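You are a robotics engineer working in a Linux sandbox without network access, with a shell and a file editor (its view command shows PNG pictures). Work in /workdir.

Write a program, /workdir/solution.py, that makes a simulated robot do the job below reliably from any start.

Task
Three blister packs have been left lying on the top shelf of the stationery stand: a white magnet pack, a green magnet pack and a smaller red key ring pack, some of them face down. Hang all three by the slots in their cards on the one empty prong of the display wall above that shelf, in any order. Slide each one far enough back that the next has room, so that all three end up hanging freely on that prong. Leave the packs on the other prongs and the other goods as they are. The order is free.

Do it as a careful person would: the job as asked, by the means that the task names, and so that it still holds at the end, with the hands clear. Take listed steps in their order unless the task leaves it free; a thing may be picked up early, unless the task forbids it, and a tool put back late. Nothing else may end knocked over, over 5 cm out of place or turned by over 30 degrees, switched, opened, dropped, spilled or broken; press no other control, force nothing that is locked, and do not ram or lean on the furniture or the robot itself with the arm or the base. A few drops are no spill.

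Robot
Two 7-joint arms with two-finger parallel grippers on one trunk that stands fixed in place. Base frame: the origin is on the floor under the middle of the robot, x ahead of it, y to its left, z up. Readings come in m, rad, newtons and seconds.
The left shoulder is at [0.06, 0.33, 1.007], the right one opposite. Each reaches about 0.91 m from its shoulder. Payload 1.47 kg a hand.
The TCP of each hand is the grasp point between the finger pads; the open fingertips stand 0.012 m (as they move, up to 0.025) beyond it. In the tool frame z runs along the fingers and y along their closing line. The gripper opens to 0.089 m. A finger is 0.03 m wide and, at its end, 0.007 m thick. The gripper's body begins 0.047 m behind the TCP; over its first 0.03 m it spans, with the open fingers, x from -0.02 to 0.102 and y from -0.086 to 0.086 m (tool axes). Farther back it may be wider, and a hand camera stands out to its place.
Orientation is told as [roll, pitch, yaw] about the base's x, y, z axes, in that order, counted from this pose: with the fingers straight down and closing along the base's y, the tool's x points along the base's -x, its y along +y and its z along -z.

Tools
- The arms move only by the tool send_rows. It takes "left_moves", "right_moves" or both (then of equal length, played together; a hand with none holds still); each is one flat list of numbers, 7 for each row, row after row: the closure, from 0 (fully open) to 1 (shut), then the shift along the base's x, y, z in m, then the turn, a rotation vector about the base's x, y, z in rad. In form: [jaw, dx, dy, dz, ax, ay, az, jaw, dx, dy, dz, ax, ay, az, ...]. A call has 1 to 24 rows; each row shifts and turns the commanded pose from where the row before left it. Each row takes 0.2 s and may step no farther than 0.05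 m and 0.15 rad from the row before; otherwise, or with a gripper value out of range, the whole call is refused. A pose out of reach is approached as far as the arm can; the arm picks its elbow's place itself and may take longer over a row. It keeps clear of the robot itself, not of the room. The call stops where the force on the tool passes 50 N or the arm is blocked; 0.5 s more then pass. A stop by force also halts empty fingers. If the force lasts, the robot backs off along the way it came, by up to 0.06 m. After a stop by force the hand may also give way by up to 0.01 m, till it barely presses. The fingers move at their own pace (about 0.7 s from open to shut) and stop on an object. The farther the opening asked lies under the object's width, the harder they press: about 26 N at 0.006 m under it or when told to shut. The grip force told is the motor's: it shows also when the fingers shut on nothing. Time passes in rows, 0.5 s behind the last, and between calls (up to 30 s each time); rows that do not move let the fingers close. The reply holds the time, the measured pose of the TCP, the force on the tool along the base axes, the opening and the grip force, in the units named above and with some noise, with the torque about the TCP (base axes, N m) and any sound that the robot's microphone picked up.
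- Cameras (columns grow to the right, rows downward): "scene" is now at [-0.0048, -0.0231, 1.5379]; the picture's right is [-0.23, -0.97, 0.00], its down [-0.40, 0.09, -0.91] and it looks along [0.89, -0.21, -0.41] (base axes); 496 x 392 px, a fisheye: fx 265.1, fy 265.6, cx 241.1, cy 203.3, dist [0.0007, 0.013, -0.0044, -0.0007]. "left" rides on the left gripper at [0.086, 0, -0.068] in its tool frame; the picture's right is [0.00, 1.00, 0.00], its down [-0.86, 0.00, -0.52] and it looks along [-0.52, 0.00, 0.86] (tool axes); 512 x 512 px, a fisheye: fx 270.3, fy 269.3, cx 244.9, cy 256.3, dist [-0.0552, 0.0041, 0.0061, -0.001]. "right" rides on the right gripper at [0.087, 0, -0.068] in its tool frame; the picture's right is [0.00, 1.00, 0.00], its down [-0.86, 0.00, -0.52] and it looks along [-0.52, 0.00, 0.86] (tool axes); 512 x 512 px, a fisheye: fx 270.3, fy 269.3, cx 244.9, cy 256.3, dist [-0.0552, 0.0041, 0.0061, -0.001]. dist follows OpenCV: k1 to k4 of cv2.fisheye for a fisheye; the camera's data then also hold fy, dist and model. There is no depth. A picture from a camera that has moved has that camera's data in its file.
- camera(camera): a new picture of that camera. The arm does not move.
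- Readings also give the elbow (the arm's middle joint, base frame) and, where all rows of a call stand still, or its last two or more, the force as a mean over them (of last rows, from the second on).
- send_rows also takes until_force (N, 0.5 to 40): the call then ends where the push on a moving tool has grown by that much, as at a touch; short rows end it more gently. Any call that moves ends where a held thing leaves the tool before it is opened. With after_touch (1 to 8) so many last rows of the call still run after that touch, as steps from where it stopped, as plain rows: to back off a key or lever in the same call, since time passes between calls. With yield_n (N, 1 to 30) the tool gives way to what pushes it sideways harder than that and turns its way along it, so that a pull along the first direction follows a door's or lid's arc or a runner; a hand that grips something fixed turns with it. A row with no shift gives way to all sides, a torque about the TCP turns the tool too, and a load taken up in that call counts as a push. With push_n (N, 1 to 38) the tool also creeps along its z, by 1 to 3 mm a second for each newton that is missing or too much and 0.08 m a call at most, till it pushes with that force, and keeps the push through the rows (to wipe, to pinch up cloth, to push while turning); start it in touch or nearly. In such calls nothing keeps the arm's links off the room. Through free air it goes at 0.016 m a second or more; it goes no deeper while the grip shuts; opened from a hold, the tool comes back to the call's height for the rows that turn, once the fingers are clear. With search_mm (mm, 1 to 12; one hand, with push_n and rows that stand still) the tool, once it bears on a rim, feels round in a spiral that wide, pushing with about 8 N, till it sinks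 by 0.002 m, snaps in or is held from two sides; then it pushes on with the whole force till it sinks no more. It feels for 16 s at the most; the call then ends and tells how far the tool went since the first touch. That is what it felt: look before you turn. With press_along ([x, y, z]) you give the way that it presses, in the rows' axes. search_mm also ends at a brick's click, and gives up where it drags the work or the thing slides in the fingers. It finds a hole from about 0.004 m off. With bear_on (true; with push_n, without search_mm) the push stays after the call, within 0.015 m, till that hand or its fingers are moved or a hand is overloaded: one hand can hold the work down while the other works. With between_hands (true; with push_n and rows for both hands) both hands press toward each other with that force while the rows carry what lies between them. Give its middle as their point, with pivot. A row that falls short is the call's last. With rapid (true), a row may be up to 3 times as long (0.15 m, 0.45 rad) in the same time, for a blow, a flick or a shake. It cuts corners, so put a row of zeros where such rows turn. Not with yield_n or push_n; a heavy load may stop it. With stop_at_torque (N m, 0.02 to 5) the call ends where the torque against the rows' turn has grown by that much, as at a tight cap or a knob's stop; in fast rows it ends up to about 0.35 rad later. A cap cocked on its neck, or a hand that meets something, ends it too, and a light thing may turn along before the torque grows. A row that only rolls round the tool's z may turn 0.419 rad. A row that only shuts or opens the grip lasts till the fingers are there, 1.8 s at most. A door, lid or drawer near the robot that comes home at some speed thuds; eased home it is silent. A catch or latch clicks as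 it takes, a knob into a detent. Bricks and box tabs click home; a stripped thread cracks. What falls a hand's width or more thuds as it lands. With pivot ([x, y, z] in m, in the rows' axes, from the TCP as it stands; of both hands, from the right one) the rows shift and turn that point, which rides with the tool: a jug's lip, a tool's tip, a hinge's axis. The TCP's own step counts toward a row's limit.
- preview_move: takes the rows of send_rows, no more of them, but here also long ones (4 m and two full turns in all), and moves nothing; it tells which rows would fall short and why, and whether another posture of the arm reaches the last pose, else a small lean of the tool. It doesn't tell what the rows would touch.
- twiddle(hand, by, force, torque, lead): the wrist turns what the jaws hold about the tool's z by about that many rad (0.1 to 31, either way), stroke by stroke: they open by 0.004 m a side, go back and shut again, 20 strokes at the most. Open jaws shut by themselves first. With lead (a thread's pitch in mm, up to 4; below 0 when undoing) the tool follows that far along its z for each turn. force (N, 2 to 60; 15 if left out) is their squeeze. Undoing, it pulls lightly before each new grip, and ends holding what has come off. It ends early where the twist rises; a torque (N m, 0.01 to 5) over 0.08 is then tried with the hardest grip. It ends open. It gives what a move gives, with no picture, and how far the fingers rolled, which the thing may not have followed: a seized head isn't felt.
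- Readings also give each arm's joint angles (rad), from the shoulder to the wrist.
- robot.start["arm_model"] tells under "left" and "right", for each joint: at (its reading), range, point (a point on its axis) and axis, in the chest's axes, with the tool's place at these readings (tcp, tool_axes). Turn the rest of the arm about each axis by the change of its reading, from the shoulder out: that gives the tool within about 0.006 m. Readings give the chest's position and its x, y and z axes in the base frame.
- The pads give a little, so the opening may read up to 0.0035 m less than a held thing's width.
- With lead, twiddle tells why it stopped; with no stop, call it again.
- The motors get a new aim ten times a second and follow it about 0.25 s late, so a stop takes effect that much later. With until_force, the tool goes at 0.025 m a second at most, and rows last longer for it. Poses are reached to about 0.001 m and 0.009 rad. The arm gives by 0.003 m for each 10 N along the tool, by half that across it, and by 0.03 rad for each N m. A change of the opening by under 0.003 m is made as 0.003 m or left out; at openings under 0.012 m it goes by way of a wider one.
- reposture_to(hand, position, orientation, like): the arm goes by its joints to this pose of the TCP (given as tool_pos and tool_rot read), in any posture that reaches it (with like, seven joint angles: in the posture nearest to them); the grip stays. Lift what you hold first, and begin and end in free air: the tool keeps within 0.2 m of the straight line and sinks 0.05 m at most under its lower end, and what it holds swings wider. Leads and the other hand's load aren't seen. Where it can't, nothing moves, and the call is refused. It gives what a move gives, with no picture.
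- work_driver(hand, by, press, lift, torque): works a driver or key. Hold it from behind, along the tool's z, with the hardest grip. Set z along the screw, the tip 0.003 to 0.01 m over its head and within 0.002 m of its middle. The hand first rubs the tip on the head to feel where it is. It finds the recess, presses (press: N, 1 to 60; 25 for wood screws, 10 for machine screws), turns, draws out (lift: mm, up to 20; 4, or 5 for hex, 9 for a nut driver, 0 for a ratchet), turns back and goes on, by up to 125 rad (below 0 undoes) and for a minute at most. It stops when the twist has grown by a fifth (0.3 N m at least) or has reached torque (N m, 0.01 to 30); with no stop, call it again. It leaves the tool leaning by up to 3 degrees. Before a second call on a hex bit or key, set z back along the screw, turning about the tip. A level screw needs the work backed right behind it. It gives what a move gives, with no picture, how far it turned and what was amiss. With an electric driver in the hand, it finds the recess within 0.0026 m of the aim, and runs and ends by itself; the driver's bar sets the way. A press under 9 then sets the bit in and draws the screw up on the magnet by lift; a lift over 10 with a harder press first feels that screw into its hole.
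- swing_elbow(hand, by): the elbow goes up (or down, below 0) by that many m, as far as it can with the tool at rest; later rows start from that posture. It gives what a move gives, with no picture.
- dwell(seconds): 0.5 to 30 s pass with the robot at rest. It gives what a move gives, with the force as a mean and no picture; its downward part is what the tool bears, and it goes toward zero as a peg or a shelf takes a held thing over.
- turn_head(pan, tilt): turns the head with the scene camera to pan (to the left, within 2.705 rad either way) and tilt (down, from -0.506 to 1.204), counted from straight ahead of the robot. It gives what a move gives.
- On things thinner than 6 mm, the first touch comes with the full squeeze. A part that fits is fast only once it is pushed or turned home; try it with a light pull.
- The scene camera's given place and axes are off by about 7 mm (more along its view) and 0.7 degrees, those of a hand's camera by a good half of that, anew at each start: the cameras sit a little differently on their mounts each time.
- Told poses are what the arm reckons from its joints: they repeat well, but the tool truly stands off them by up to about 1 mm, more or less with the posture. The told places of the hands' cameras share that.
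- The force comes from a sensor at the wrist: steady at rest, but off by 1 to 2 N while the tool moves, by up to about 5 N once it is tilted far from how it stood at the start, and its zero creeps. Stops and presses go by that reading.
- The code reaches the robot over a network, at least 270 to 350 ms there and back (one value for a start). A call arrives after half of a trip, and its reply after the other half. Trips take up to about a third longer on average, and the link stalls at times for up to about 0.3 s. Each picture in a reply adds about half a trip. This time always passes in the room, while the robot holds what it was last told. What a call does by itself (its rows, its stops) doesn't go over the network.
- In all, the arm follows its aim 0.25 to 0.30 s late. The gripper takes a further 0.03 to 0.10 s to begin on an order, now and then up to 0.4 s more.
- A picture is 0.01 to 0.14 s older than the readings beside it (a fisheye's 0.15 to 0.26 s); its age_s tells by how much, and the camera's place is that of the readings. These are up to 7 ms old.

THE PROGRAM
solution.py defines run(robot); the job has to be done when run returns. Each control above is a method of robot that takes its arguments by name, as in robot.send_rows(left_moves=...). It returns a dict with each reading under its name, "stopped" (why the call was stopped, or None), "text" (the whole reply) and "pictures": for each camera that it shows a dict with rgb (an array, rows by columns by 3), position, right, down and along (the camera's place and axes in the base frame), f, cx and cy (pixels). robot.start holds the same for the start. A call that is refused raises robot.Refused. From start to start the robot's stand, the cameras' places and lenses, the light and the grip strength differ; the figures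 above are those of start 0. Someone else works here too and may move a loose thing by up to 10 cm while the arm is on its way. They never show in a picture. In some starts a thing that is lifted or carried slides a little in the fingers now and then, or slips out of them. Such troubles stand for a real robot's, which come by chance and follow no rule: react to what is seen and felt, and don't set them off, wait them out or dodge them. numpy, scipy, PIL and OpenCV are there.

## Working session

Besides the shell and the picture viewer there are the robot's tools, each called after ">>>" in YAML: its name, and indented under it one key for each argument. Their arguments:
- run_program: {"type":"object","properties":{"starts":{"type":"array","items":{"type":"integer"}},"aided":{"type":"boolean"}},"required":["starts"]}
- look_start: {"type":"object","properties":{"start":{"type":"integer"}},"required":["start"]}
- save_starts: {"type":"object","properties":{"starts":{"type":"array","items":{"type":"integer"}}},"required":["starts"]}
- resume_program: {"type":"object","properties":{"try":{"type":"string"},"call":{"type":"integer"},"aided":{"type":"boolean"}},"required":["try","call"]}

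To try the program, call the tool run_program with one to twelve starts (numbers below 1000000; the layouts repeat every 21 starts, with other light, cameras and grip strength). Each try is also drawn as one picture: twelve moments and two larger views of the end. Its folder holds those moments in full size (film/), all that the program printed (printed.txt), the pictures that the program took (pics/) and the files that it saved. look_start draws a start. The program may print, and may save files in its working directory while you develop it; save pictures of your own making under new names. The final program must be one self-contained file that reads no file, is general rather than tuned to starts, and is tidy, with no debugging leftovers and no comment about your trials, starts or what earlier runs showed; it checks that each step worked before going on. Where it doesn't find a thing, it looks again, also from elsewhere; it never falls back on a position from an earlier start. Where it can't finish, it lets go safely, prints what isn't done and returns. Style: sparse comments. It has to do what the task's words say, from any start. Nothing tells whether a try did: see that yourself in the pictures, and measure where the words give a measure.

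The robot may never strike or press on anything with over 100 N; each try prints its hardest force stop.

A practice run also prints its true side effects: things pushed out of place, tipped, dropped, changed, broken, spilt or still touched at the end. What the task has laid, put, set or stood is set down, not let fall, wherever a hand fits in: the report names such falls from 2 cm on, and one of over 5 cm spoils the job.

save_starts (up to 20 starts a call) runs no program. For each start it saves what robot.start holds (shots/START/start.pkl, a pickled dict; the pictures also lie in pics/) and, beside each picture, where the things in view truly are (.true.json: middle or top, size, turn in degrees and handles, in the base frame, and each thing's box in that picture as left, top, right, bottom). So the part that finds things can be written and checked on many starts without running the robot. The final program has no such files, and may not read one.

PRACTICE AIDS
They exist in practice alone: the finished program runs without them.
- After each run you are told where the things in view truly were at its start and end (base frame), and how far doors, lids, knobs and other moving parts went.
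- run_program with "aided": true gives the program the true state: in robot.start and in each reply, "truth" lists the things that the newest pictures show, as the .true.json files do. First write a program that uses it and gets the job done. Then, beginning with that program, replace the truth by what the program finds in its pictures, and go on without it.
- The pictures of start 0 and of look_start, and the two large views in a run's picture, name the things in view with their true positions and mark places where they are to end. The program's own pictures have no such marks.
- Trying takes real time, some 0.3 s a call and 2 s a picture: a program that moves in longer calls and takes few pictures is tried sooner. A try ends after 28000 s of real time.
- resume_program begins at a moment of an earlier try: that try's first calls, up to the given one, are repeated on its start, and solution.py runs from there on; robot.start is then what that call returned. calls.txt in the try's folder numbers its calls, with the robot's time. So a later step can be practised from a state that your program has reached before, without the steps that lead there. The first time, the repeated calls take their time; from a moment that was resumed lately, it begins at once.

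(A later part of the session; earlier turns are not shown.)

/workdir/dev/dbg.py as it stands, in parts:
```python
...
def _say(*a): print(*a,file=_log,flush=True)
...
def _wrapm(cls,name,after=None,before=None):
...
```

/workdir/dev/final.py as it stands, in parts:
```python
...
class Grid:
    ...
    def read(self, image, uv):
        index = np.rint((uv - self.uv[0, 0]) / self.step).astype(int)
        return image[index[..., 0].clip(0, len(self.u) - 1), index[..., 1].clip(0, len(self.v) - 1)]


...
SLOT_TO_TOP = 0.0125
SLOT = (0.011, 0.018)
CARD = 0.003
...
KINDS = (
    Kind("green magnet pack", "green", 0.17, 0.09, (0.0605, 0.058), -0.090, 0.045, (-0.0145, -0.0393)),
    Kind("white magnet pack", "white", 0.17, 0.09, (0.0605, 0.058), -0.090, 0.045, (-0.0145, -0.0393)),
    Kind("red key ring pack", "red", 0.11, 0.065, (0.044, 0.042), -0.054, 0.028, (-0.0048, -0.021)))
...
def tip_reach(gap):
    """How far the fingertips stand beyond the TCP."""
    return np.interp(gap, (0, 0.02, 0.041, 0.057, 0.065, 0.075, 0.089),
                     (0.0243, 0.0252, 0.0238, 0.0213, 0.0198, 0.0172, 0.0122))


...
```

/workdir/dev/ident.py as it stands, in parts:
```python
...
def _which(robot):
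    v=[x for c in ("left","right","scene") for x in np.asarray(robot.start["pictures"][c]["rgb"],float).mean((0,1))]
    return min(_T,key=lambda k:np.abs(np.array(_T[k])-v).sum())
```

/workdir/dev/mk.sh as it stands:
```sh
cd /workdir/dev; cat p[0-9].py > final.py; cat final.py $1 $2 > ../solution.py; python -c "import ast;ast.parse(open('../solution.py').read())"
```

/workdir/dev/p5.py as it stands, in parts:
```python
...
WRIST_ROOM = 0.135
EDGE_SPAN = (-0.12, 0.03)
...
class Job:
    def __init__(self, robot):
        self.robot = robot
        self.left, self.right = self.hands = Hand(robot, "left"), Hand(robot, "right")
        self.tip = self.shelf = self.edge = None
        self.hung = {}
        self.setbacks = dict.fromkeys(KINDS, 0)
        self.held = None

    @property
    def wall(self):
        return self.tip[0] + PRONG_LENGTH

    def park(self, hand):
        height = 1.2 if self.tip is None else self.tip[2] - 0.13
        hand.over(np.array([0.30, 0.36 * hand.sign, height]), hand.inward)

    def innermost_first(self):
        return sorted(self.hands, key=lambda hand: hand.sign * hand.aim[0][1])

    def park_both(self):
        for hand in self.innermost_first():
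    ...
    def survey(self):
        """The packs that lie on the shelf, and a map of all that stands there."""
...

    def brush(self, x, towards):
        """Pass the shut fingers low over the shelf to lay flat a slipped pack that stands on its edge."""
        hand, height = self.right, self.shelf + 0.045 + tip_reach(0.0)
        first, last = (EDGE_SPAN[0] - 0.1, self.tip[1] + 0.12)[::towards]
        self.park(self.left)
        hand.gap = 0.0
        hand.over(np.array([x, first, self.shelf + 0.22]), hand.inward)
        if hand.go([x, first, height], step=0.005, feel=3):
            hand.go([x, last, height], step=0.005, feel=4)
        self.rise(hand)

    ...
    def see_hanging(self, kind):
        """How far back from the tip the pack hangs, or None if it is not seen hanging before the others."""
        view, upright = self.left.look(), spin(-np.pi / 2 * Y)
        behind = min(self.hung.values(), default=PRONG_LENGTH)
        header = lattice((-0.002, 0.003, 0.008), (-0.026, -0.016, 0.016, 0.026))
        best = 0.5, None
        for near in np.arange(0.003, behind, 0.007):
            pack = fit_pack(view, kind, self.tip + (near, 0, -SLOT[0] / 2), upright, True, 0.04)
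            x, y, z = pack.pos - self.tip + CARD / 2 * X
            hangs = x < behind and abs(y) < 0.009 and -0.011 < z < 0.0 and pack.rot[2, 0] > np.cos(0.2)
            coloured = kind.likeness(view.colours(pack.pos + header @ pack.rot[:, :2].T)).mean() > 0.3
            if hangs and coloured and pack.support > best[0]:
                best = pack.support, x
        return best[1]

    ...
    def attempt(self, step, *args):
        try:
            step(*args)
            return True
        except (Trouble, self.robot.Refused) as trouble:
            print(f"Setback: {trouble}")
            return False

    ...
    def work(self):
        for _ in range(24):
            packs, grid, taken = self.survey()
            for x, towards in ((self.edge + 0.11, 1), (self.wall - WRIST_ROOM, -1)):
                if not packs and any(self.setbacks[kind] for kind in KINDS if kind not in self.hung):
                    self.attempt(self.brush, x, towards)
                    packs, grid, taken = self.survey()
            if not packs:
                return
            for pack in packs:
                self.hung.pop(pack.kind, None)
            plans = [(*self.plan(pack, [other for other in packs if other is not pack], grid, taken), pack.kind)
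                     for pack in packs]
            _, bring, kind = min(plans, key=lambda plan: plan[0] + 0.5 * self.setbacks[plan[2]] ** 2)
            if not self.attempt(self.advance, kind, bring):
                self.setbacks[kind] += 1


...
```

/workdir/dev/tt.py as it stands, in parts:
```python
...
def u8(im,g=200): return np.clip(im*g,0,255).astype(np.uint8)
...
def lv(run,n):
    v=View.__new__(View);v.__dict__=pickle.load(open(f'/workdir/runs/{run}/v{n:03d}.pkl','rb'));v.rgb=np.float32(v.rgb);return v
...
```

```bash
cd /workdir/runs; grep -l "Not done" 019*/printed.txt; for r in $(grep -l "Not done" 019*/printed.txt | xargs -n1 dirname); do echo "--- $r"; grep -E "inject|INJECT|^!!" $r/log.txt | cut -c1-140; done
```

```text
019_start0/printed.txt
019_start3/printed.txt
019_start4/printed.txt
019_start6/printed.txt
019_start7/printed.txt
019_start8/printed.txt
--- 019_start0
== inject [('standoff', 'green'), ('bar', 'white')]
== INJECT standoff
!! hang Trouble('the green magnet pack is not seen hanging')
== INJECT bar
!! thread Trouble('injected drop')
!! follow Trouble('right arm: stopped in row 5 (right hand): the held thing left the tool; the commanded pose is now the measured one')
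--- 019_start3
== inject [('bar', 'green'), ('bar', 'red')]
!! follow Trouble('right arm: stopped in row 17 (right hand): the held thing left the tool; the commanded pose is now the measured one')
!! hang Trouble('the green magnet pack is not seen hanging')
== INJECT bar
!! thread Trouble('injected drop')
!! follow Trouble('right arm: stopped in row 6 (right hand): the held thing left the tool; the commanded pose is now the measured one')
== INJECT bar
!! thread Trouble('injected drop')
!! follow Trouble('right arm: stopped in row 4 (right hand): the held thing left the tool; the commanded pose is now the measured one')
--- 019_start4
== inject [('roll', 'green'), ('tip', 'red')]
== INJECT roll
!! hang Trouble('the green magnet pack is not seen hanging')
== INJECT tip
!! thread Trouble('injected drop')
!! follow Trouble('right arm: stopped in row 5 (right hand): the held thing left the tool; the commanded pose is now the measured one')
--- 019_start6
== inject [('standoff', 'red'), ('roll', 'white')]
!! slide Trouble('the red key ring pack is not where it should be')
== INJECT standoff
!! hang Trouble('the red key ring pack is not seen hanging')
== INJECT roll
!! hang Trouble('the white magnet pack is not seen hanging')
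--- 019_start7
== inject [('entry', 'white'), ('entry', 'green')]
== INJECT entry
!! thread Trouble('injected drop')
!! hang Trouble('the green magnet pack is not seen hanging')
== INJECT entry
!! thread Trouble('injected drop')
!! hang Trouble('the white magnet pack is not seen hanging')
--- 019_start8
== inject [('tip', 'white'), ('roll', 'red')]
== INJECT roll
!! hang Trouble('the red key ring pack is not seen hanging')
== INJECT tip
!! thread Trouble('injected drop')
!! follow Trouble('right arm: stopped in row 5 (right hand): the held thing left the tool; the commanded pose is now the measured one')
```

```bash
cd /workdir/dev && cat ident.py > x7.py && cat >> x7.py <<'E'
_S={6:[('roll','white'),('roll','green'),('roll','red')]*2,4:[('roll','white'),('roll','green'),('roll','red')]*2,8:[]}
_wrapm(Job,'brush',None,lambda j,a,k:_say('== brush',a))
E
cat inj.py >> x7.py && cat >> x7.py <<'E'
_run3=run
def run(robot):
    if _which(robot)==8:
        sh=Job.see_hanging
        Job.see_hanging=lambda j,k: None if len(j.hung)==2 else sh(j,k)
    _run3(robot)
E
sh mk.sh dbg.py x7.py
```

```text
(no output)
```

>>> run_program:
  starts: [6,4,8]

```text
start 6: the program ran to its end; ended at 1094 s after 583 calls; force stops 0; side effects: tag pack was dropped, not set down; peg pack was dropped, not set down; returned pack was dropped, not set down; picture: runs/025_start6/film.png
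truly, at the start (base frame, m): magnet pack middle [0.56, 0.28, 0.785], turned 180.0 degrees; empty shop hook top [0.67, 0.05, 1.24], turned -90.0 degrees; magnet pack middle [0.53, -0.058, 0.785], turned 180.0 degrees; key ring pack middle [0.53, -0.218, 0.785], turned 180.0 degrees; eraser pack middle [0.649, -0.113, 1.402], turned -90.0 degrees; padlock pack middle [0.649, 0.05, 1.402], turned -90.0 degrees; key tag pack middle [0.649, -0.113, 1.162], turned -90.0 degrees; binder clip pack middle [0.649, 0.212, 1.162], turned -90.0 degrees; twine pack middle [0.648, -0.275, 1.402], turned -90.0 degrees; binder clip pack middle [0.648, -0.275, 1.162], turned -90.0 degrees; binder clip pack middle [0.679, 0.212, 1.162], turned -90.0 degrees; binder clip pack middle [0.678, -0.275, 1.162], turned -90.0 degrees; eraser pack middle [0.649, 0.375, 1.402], turned -90.0 degrees
truly, at the end (base frame, m): magnet pack middle [0.645, 0.05, 1.162], turned -90.0 degrees; empty shop hook top [0.67, 0.05, 1.24], turned -90.0 degrees; magnet pack middle [0.692, 0.049, 1.162], turned -90.0 degrees; key ring pack middle [0.67, 0.051, 1.192], turned -90.0 degrees; sticky notes middle [0.474, -0.346, 0.805], turned -87.0 degrees; key tag pack middle [0.649, 0.375, 1.162], turned -90.0 degrees; sticky notes middle [0.474, 0.317, 0.805], turned -86.0 degrees; magnet pack middle [0.648, -0.438, 1.162], turned -90.0 degrees; binder clip pack middle [0.648, -0.275, 1.162], turned -90.0 degrees; sticky notes middle [0.474, -0.346, 0.795], turned -87.0 degrees; sticky notes middle [0.474, 0.317, 0.795], turned -86.0 degrees; sticky notes middle [0.475, 0.413, 0.795], turned -93.0 degrees; sticky notes middle [0.474, -0.346, 0.785], turned -87.0 degrees; sticky notes middle [0.474,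 0.317, 0.785], turned -86.0 degrees; sticky notes middle [0.475, 0.413, 0.785], turned -93.0 degrees; binder clip pack middle [0.649, 0.212, 1.162], turned -90.0 degrees
Setback: injected drop
Setback: the green magnet pack is not seen hanging
Setback: the green magnet pack has moved
Setback: the green magnet pack is not seen hanging
Setback: injected drop
Setback: the green magnet pack is not seen hanging
Setback: injected drop
Setback: the red key ring pack is not seen hanging
Setback: injected drop
Setback: the red key ring pack is not seen hanging
Setback: injected drop
Setback: the white magnet pack is not seen hanging
Setback: injected drop
Setback: the white magnet pack is not seen hanging
The green magnet pack hangs on the prong.
The white magnet pack hangs on the prong.
The red key ring pack hangs on the prong.

start 4: the program ran to its end; ended at 1086 s after 586 calls; force stops 0; side effects: peg pack was dropped, not set down; tag pack was dropped, not set down; returned pack was dropped, not set down; picture: runs/025_start4/film.png
truly, at the start (base frame, m): magnet pack middle [0.56, 0.28, 0.785], turned 180.0 degrees; empty shop hook top [0.67, 0.05, 1.24], turned -90.0 degrees; magnet pack middle [0.53, -0.058, 0.785], turned 180.0 degrees; key ring pack middle [0.53, -0.218, 0.785], turned 180.0 degrees; eraser pack middle [0.649, -0.113, 1.402], turned -90.0 degrees; padlock pack middle [0.649, 0.05, 1.402], turned -90.0 degrees; twine pack middle [0.649, 0.212, 1.402], turned -90.0 degrees; key tag pack middle [0.649, -0.113, 1.162], turned -90.0 degrees; twine pack middle [0.648, -0.275, 1.402], turned -90.0 degrees; binder clip pack middle [0.649, 0.212, 1.162], turned -90.0 degrees; padlock pack middle [0.679, 0.05, 1.402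], turned -90.0 degrees; binder clip pack middle [0.648, -0.275, 1.162], turned -90.0 degrees; binder clip pack middle [0.679, 0.212, 1.162], turned -90.0 degrees; eraser pack middle [0.649, 0.375, 1.402], turned -90.0 degrees; binder clip pack middle [0.678, -0.275, 1.162], turned -90.0 degrees
truly, at the end (base frame, m): magnet pack middle [0.64, 0.05, 1.162], turned -90.0 degrees; empty shop hook top [0.67, 0.05, 1.24], turned -90.0 degrees; magnet pack middle [0.691, 0.05, 1.162], turned -90.0 degrees; key ring pack middle [0.666, 0.05, 1.192], turned -90.0 degrees; key tag pack middle [0.649, 0.375, 1.162], turned -90.0 degrees; sticky notes middle [0.474, -0.346, 0.805], turned -87.0 degrees; sticky notes middle [0.474, 0.317, 0.805], turned -86.0 degrees; magnet pack middle [0.648, -0.438, 1.162], turned -90.0 degrees; sticky notes middle [0.474, -0.346, 0.795], turned -87.0 degrees; sticky notes middle [0.474, 0.317, 0.795], turned -86.0 degrees; binder clip pack middle [0.648, -0.275, 1.162], turned -90.0 degrees; sticky notes middle [0.475, 0.413, 0.795], turned -93.0 degrees; sticky notes middle [0.474, 0.317, 0.785], turned -86.0 degrees; sticky notes middle [0.474, -0.346, 0.785], turned -87.0 degrees; sticky notes middle [0.475, 0.413, 0.785], turned -93.0 degrees; binder clip pack middle [0.649, 0.212, 1.162], turned -90.0 degrees
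Setback: injected drop
Setback: the green magnet pack is not seen hanging
Setback: injected drop
Setback: the green magnet pack is not seen hanging
Setback: injected drop
Setback: the red key ring pack is not seen hanging
Setback: injected drop
Setback: the red key ring pack is not seen hanging
Setback: right arm: stopped in row 16 (right hand): the held thing left the tool; the commanded pose is now the measured one
Setback: the red key ring pack is not seen hanging
Setback: injected drop
Setback: the white magnet pack is not seen hanging
Setback: injected drop
Setback: the white magnet pack is not seen hanging
The green magnet pack hangs on the prong.
The white magnet pack hangs on the prong.
The red key ring pack hangs on the prong.

start 8: the program ran to its end; ended at 549 s after 262 calls; force stops 0; side effects: none; picture: runs/025_start8/film.png
truly, at the start (base frame, m): magnet pack middle [0.56, 0.28, 0.785], turned 180.0 degrees; empty shop hook top [0.67, 0.05, 1.24], turned -90.0 degrees; magnet pack middle [0.53, -0.058, 0.785], turned 180.0 degrees; key ring pack middle [0.53, -0.218, 0.785], turned 180.0 degrees; eraser pack middle [0.649, -0.113, 1.402], turned -90.0 degrees; twine pack middle [0.649, 0.212, 1.402], turned -90.0 degrees; key tag pack middle [0.649, -0.113, 1.162], turned -90.0 degrees; padlock pack middle [0.649, 0.05, 1.402], turned -90.0 degrees; twine pack middle [0.648, -0.275, 1.402], turned -90.0 degrees; binder clip pack middle [0.649, 0.212, 1.162], turned -90.0 degrees; padlock pack middle [0.679, 0.05, 1.402], turned -90.0 degrees; binder clip pack middle [0.648, -0.275, 1.162], turned -90.0 degrees; binder clip pack middle [0.679, 0.212, 1.162], turned -90.0 degrees; eraser pack middle [0.649, 0.375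, 1.402], turned -90.0 degrees; binder clip pack middle [0.678, -0.275, 1.162], turned -90.0 degrees
truly, at the end (base frame, m): magnet pack middle [0.64, 0.05, 1.162], turned -90.0 degrees; empty shop hook top [0.67, 0.05, 1.24], turned -90.0 degrees; magnet pack middle [0.69, 0.05, 1.162], turned -90.0 degrees; key ring pack middle [0.666, 0.05, 1.192], turned -90.0 degrees; sticky notes middle [0.474, -0.346, 0.805], turned -87.0 degrees; sticky notes middle [0.474, 0.317, 0.805], turned -86.0 degrees; key tag pack middle [0.649, 0.375, 1.162], turned -90.0 degrees; sticky notes middle [0.474, -0.346, 0.795], turned -87.0 degrees; magnet pack middle [0.648, -0.438, 1.162], turned -90.0 degrees; sticky notes middle [0.474, 0.317, 0.795], turned -86.0 degrees; binder clip pack middle [0.648, -0.275, 1.162], turned -90.0 degrees; sticky notes middle [0.475, 0.413, 0.795], turned -93.0 degrees; sticky notes middle [0.474, -0.346, 0.785], turned -87.0 degrees; sticky notes middle [0.474, 0.317, 0.785], turned -86.0 degrees; sticky notes middle [0.475, 0.413, 0.785], turned -93.0 degrees; binder clip pack middle [0.649, 0.212, 1.162], turned -90.0 degrees
Setback: the white magnet pack is not seen hanging
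Setback: right arm: out of reach
The green magnet pack hangs on the prong.
Not done: the white magnet pack is not hung.
The red key ring pack hangs on the prong.
```

```bash
cd /workdir/runs; for r in 025_start*; do echo "--- $r"; grep -nE "^(== (INJECT|brush|pull|slide)|!!)|HEARD" $r/log.txt | grep -v "not seen\|injected" | sed 's/, /,/g; s/ e \[.*HEARD/ HEARD/' | cut -c1-100; done
```

```text
--- 025_start4
38:== slide green pos[529.5,14.9,787.8] yaw90.0 tilt0.4 up0 sup1.00 0 1.57 -1.57 [ 0.46 -0.05]
80:== INJECT roll
84:   r 100.0  [465.1,-49.4,940.9] HEARD : thud
105:== slide green pos[620.4,-97.4,794.9] yaw2.3 tilt2.9 up0 sup0.95 1 1.612 -0.041 [ 0.46 -0.05]
147:== INJECT roll
151:   r 180.0  [465.4,-50.4,941.0] HEARD : thud
172:== pull green pos[598.4,-101.6,787.5] yaw-0.9 tilt1.7 up0 sup0.97 [ 0.51 -0.06]
195:== slide green pos[600.0,-60.7,786.2] yaw-0.7 tilt1.5 up0 sup0.97 1 1.559 0.012 [ 0.46 -0.05]
277:== slide red pos[530.1,-174.8,786.5] yaw90.2 tilt0.5 up0 sup1.00 0 1.574 -1.574 [ 0.46 -0.05]
319:== INJECT roll
323:   r 391.4  [464.9,-49.7,940.4] HEARD : thud
342:== slide red pos[566.0,-79.8,786.7] yaw-12.8 tilt0.3 up0 sup1.00 1 1.347 0.223 [ 0.46 -0.05]
384:== INJECT roll
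388:   r 468.8  [464.9,-48.4,941.0] HEARD : thud
407:== pull red pos[547.3,-86.4,786.6] yaw-0.6 tilt0.9 up0 sup1.00 [ 0.49  -0.046]
428:== slide red pos[544.9,-46.4,788.5] yaw-0.6 tilt0.7 up0 sup1.00 1 1.56 0.011 [ 0.46 -0.05]
473:!! follow Trouble('right arm: stopped in row 16 (right hand): the held thing left the tool; the 
490:== slide red pos[562.5,-26.3,785.4] yaw4.1 tilt1.0 up1 sup1.00 0 0.072 -0.072 [ 0.46 -0.04]
569:== slide white pos[562.3,208.4,782.8] yaw-89.9 tilt0.5 up1 sup0.92 1 0.001 1.569 [ 0.56 -0.04]
611:== INJECT roll
646:== brush (np.float64(0.5199681275180785),1)
658:== slide white pos[617.7,10.7,785.3] yaw0.2 tilt0.6 up1 sup0.97 1 1.574 -0.003 [ 0.46 -0.04]
700:== INJECT roll
721:== pull white pos[610.5,-87.8,788.6] yaw1.5 tilt0.4 up0 sup1.00 [ 0.52 -0.13]
740:== slide white pos[610.9,-126.4,786.9] yaw1.5 tilt0.2 up0 sup1.00 1 1.597 -0.026 [ 0.46 -0.05]
--- 025_start6
38:== slide green pos[530.5,15.6,786.3] yaw89.6 tilt1.3 up0 sup0.97 0 1.564 -1.564 [ 0.461 -0.05 ]
80:== INJECT roll
84:   r 101.5  [465.7,-50.0,940.3] HEARD : thud
105:== slide green pos[611.6,-98.3,786.0] yaw0.4 tilt1.8 up0 sup1.00 1 1.578 -0.007 [ 0.461 -0.05 ]
139:!! pinch Trouble('the green magnet pack has moved')
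161:== pull green pos[579.4,-46.0,788.5] yaw0.5 tilt0.9 up0 sup1.00 [ 0.491 -0.007]
184:== slide green pos[582.1,-6.4,786.4] yaw0.4 tilt0.7 up0 sup1.00 1 1.579 -0.008 [ 0.461 -0.04 ]
226:== INJECT roll
230:   r 274.7  [465.5,-38.7,939.5] HEARD : thud
251:== slide green pos[611.0,-87.0,786.6] yaw-0.3 tilt1.0 up0 sup1.00 1 1.565 0.005 [ 0.461 -0.05 ]
337:== slide red pos[529.3,-174.9,786.0] yaw89.5 tilt0.9 up0 sup1.00 0 1.563 -1.563 [ 0.461 -0.05 ]
379:== INJECT roll
383:   r 463.3  [465.6,-50.1,940.2] HEARD : thud
402:== slide red pos[544.4,-89.3,786.8] yaw-1.4 tilt0.2 up0 sup1.00 1 1.547 0.024 [ 0.461 -0.05 ]
444:== INJECT roll
448:   r 543.7  [465.6,-49.0,940.0] HEARD : thud
467:== pull red pos[565.5,-85.7,786.8] yaw1.1 tilt0.1 up0 sup1.00 [ 0.511 -0.127]
488:== slide white pos[562.6,208.1,784.6] yaw-90.2 tilt0.1 up1 sup0.97 1 -0.004 1.575 [0.571 0.03 ]
530:== INJECT roll
551:== slide red pos[564.6,-123.9,786.7] yaw0.7 tilt0.0 up0 sup1.00 1 1.582 -0.011 [ 0.461 -0.05 ]
645:== brush (np.float64(0.5206388444702201),1)
657:== slide white pos[618.3,78.9,786.2] yaw-0.1 tilt0.3 up1 sup1.00 1 1.568 0.002 [ 0.461 -0.04 ]
699:== INJECT roll
703:   r 933.8  [465.5,-40.2,939.5] HEARD : thud
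721:== pull white pos[608.1,-90.6,788.1] yaw-0.8 tilt0.3 up0 sup1.00 [ 0.521 -0.049]
740:== slide white pos[612.5,-51.8,789.2] yaw-0.6 tilt1.4 up0 sup1.00 1 1.561 0.01 [ 0.461 -0.05 ]
--- 025_start8
38:== slide green pos[530.4,13.3,786.3] yaw89.4 tilt1.6 up0 sup1.00 0 1.561 -1.561 [ 0.459 -0.05 ]
120:== slide red pos[529.1,-176.2,786.9] yaw89.7 tilt0.5 up0 sup1.00 0 1.566 -1.566 [ 0.459 -0.05 ]
200:== slide white pos[559.2,207.1,783.7] yaw-89.7 tilt0.4 up1 sup0.96 1 0.006 1.565 [ 0.559 -0.05 ]
292:== brush (np.float64(0.5189572708360962),1)
318:== brush (np.float64(0.584957270836096),-1)
320:!! follow Trouble('right arm: out of reach')
```

```bash
cd /workdir/dev; sed -n 625,658p ../runs/025_start4/log.txt | grep -nE "view|brush|STOP" | tr '\n' ';' | cut -c1-400; echo; sed -n 646,652p ../runs/025_start4/log.txt | cut -c1-140; cat > t90.py <<'E'
from tt import *
import re
L=open('/workdir/runs/025_start4/log.txt').read().split('\n')
i=[k for k,l in enumerate(L) if l.startswith('== brush')][0]
b=[int(l.split()[1]) for l in L[:i] if l.startswith('  view')][-10:-8]
a=[int(l.split()[1]) for l in L[i:] if l.startswith('  view')][:2]
im=np.hstack([u8(lv('025_start4',n).rgb)[40:400,80:440] for n in b+a])
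cv2.imwrite('o.png',im[...,::-1])
E
python t90.py
```

```text
3:  view 106 right;5:  view 107 left;7:  view 108 right;9:  view 109 left;11:  view 110 right;13:  view 111 left;15:  view 112 left;17:  view 113 right;19:  view 114 left;21:  view 115 right;22:== brush (np.float64(0.5199681275180785), 1);29:  view 116 right;31:  view 117 left;

== brush (np.float64(0.5199681275180785), 1)
   l 818.5  [299.9, 359.3, 1109.4] e [-0.1, -0.7, -1.5] [-2.0, -4.0, -3.0] F [0.2, -0.3, 0.3] w 0.0 q [0.4, -0.8, -0.3, 2.3, -0.2, 1.7, -1.4
   r 819.8  [519.8, -220.7, 1000.5] e [-0.2, -0.7, 0.6] [0.0, 2.0, -1.0] F [0.0, -0.4, -0.1] w 0.0 q [0.4, -0.0, -0.2, 2.0, -0.0, 1.2, -1.3]
   r 827.7  [519.9, -220.6, 848.5] e [-0.1, -0.6, -0.7] [0.0, 0.0, -1.0] F [0.0, -0.4, -0.3] w 0.0 q [0.4, 0.2, -0.1, 2.2, 0.0, 0.8, -1.4] 
   r 847.1  [520.1, 166.5, 847.7] e [0.2, -3.6, -1.5] [0.0, 0.0, -1.0] F [-0.2, -0.1, -0.2] w 0.0 q [0.8, 0.9, -0.0, 1.1, 0.0, 1.2, -0.8] 
   r 849.4  [520.1, 167.2, 927.0] e [0.2, -2.9, -2.9] [0.0, 2.0, -1.0] F [-0.2, -0.4, -0.2] w 0.0 q [0.8, 0.8, -0.0, 1.0, 0.0, 1.4, -0.7] 
   r 852.8  [489.0, -149.3, 1071.7] e [0.0, -2.8, -1.2] [0.0, 0.0, -1.0] F [-0.4, -0.2, -0.3] w 0.0 q [0.5, -0.0, -0.1, 1.8, -0.0, 1.4, -1.2
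```

View /workdir/dev/o.png

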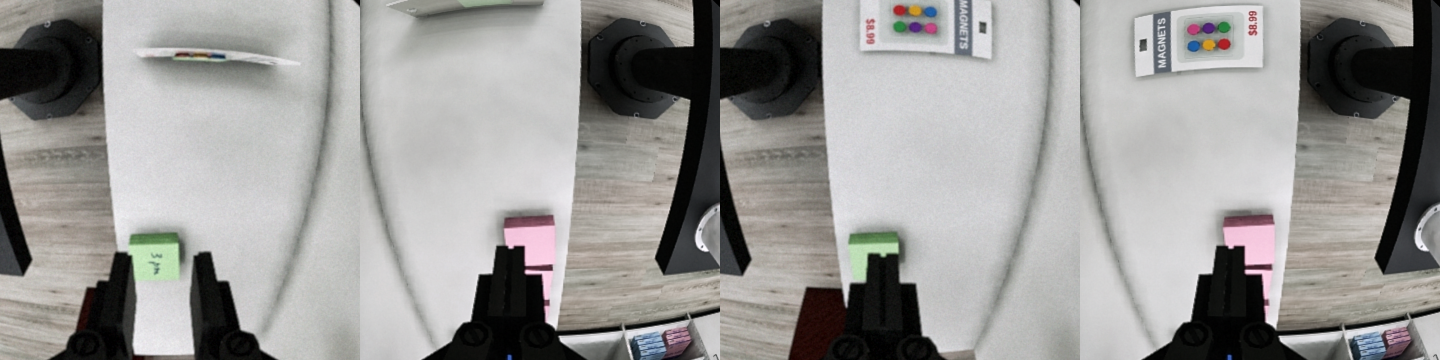

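```bash
cd /workdir/dev && python - <<'E'
s=open('p5.py').read()
def rep(a,b):
    global s
    assert s.count(a)==1,a
    s=s.replace(a,b)
rep("    def brush(self, x, towards):\n","    def brush(self):\n")
rep("""        hand, height = self.right, self.shelf + 0.045 + tip_reach(0.0)
        first, last = (EDGE_SPAN[0] - 0.1, self.tip[1] + 0.12)[::towards]
""","""        hand, x, height = self.right, self.edge + 0.11, self.shelf + 0.045 + tip_reach(0.0)
        first, last = EDGE_SPAN[0] - 0.1, EDGE_SPAN[1] + 0.08
""")
rep("""            for x, towards in ((self.edge + 0.11, 1), (self.wall - WRIST_ROOM, -1)):
                if not packs and any(self.setbacks[kind] for kind in KINDS if kind not in self.hung):
                    self.attempt(self.brush, x, towards)
                    packs, grid, taken = self.survey()
""","""            if not packs and any(self.setbacks[kind] for kind in KINDS if kind not in self.hung):
                self.brush()
                packs, grid, taken = self.survey()
""")
rep("-SLOT[0] / 2)","-SLOT_HEIGHT / 2)")
open('p5.py','w').write(s)
s=open('p3.py').read()
rep("SLOT = (0.011, 0.018)","SLOT_HEIGHT = 0.011")
open('p3.py','w').write(s)
s=open('p4.py').read()
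rep("""    @property
    def force(self):
        return np.array(self.reply[self.side + "_wrist_force"]) @ self.stand

""","")
open('p4.py','w').write(s)
E
sh mk.sh; awk 'length>120' final.py; cmp final.py ../solution.py && cp final.py keep_v4.py; tail -n 62 final.py
```

```text
            self.attempt(self.let_go)
        self.attempt(self.back_off)
        try:
            self.check_hanging(pack.kind, depth)
        finally:
            self.stand_by()

    # ------------------------------------------------------------ the whole of it

    def attempt(self, step, *args):
        try:
            step(*args)
            return True
        except (Trouble, self.robot.Refused) as trouble:
            print(f"Setback: {trouble}")
            return False

    def advance(self, kind, bring):
        pack = bring()
        if pack and self.at_edge(pack):
            self.hang(pack)
        elif not pack and self.setbacks[kind] % 3 == 2:
            self.setbacks[kind] += 1

    def find_stand(self):
        for hand in self.hands:
            hand.calibrate()
        self.park(self.right)
        self.find_prong()
        self.leave_prong()
        self.find_shelf()

    def work(self):
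        for _ in range(24):
            packs, grid, taken = self.survey()
            if not packs and any(self.setbacks[kind] for kind in KINDS if kind not in self.hung):
                self.brush()
                packs, grid, taken = self.survey()
            if not packs:
                return
            for pack in packs:
                self.hung.pop(pack.kind, None)
            plans = [(*self.plan(pack, [other for other in packs if other is not pack], grid, taken), pack.kind)
                     for pack in packs]
            _, bring, kind = min(plans, key=lambda plan: plan[0] + 0.5 * self.setbacks[plan[2]] ** 2)
            if not self.attempt(self.advance, kind, bring):
                self.setbacks[kind] += 1


def run(robot):
    job = Job(robot)
    if job.attempt(job.find_stand):
        for _ in range(3):
            if job.attempt(job.work):
                break
            job.park_both()
    job.park_both()
    for kind in KINDS:
        if kind in job.hung:
            print(f"The {kind.name} hangs on the prong.")
        else:
            print(f"Not done: the {kind.name} is not hung.")
```

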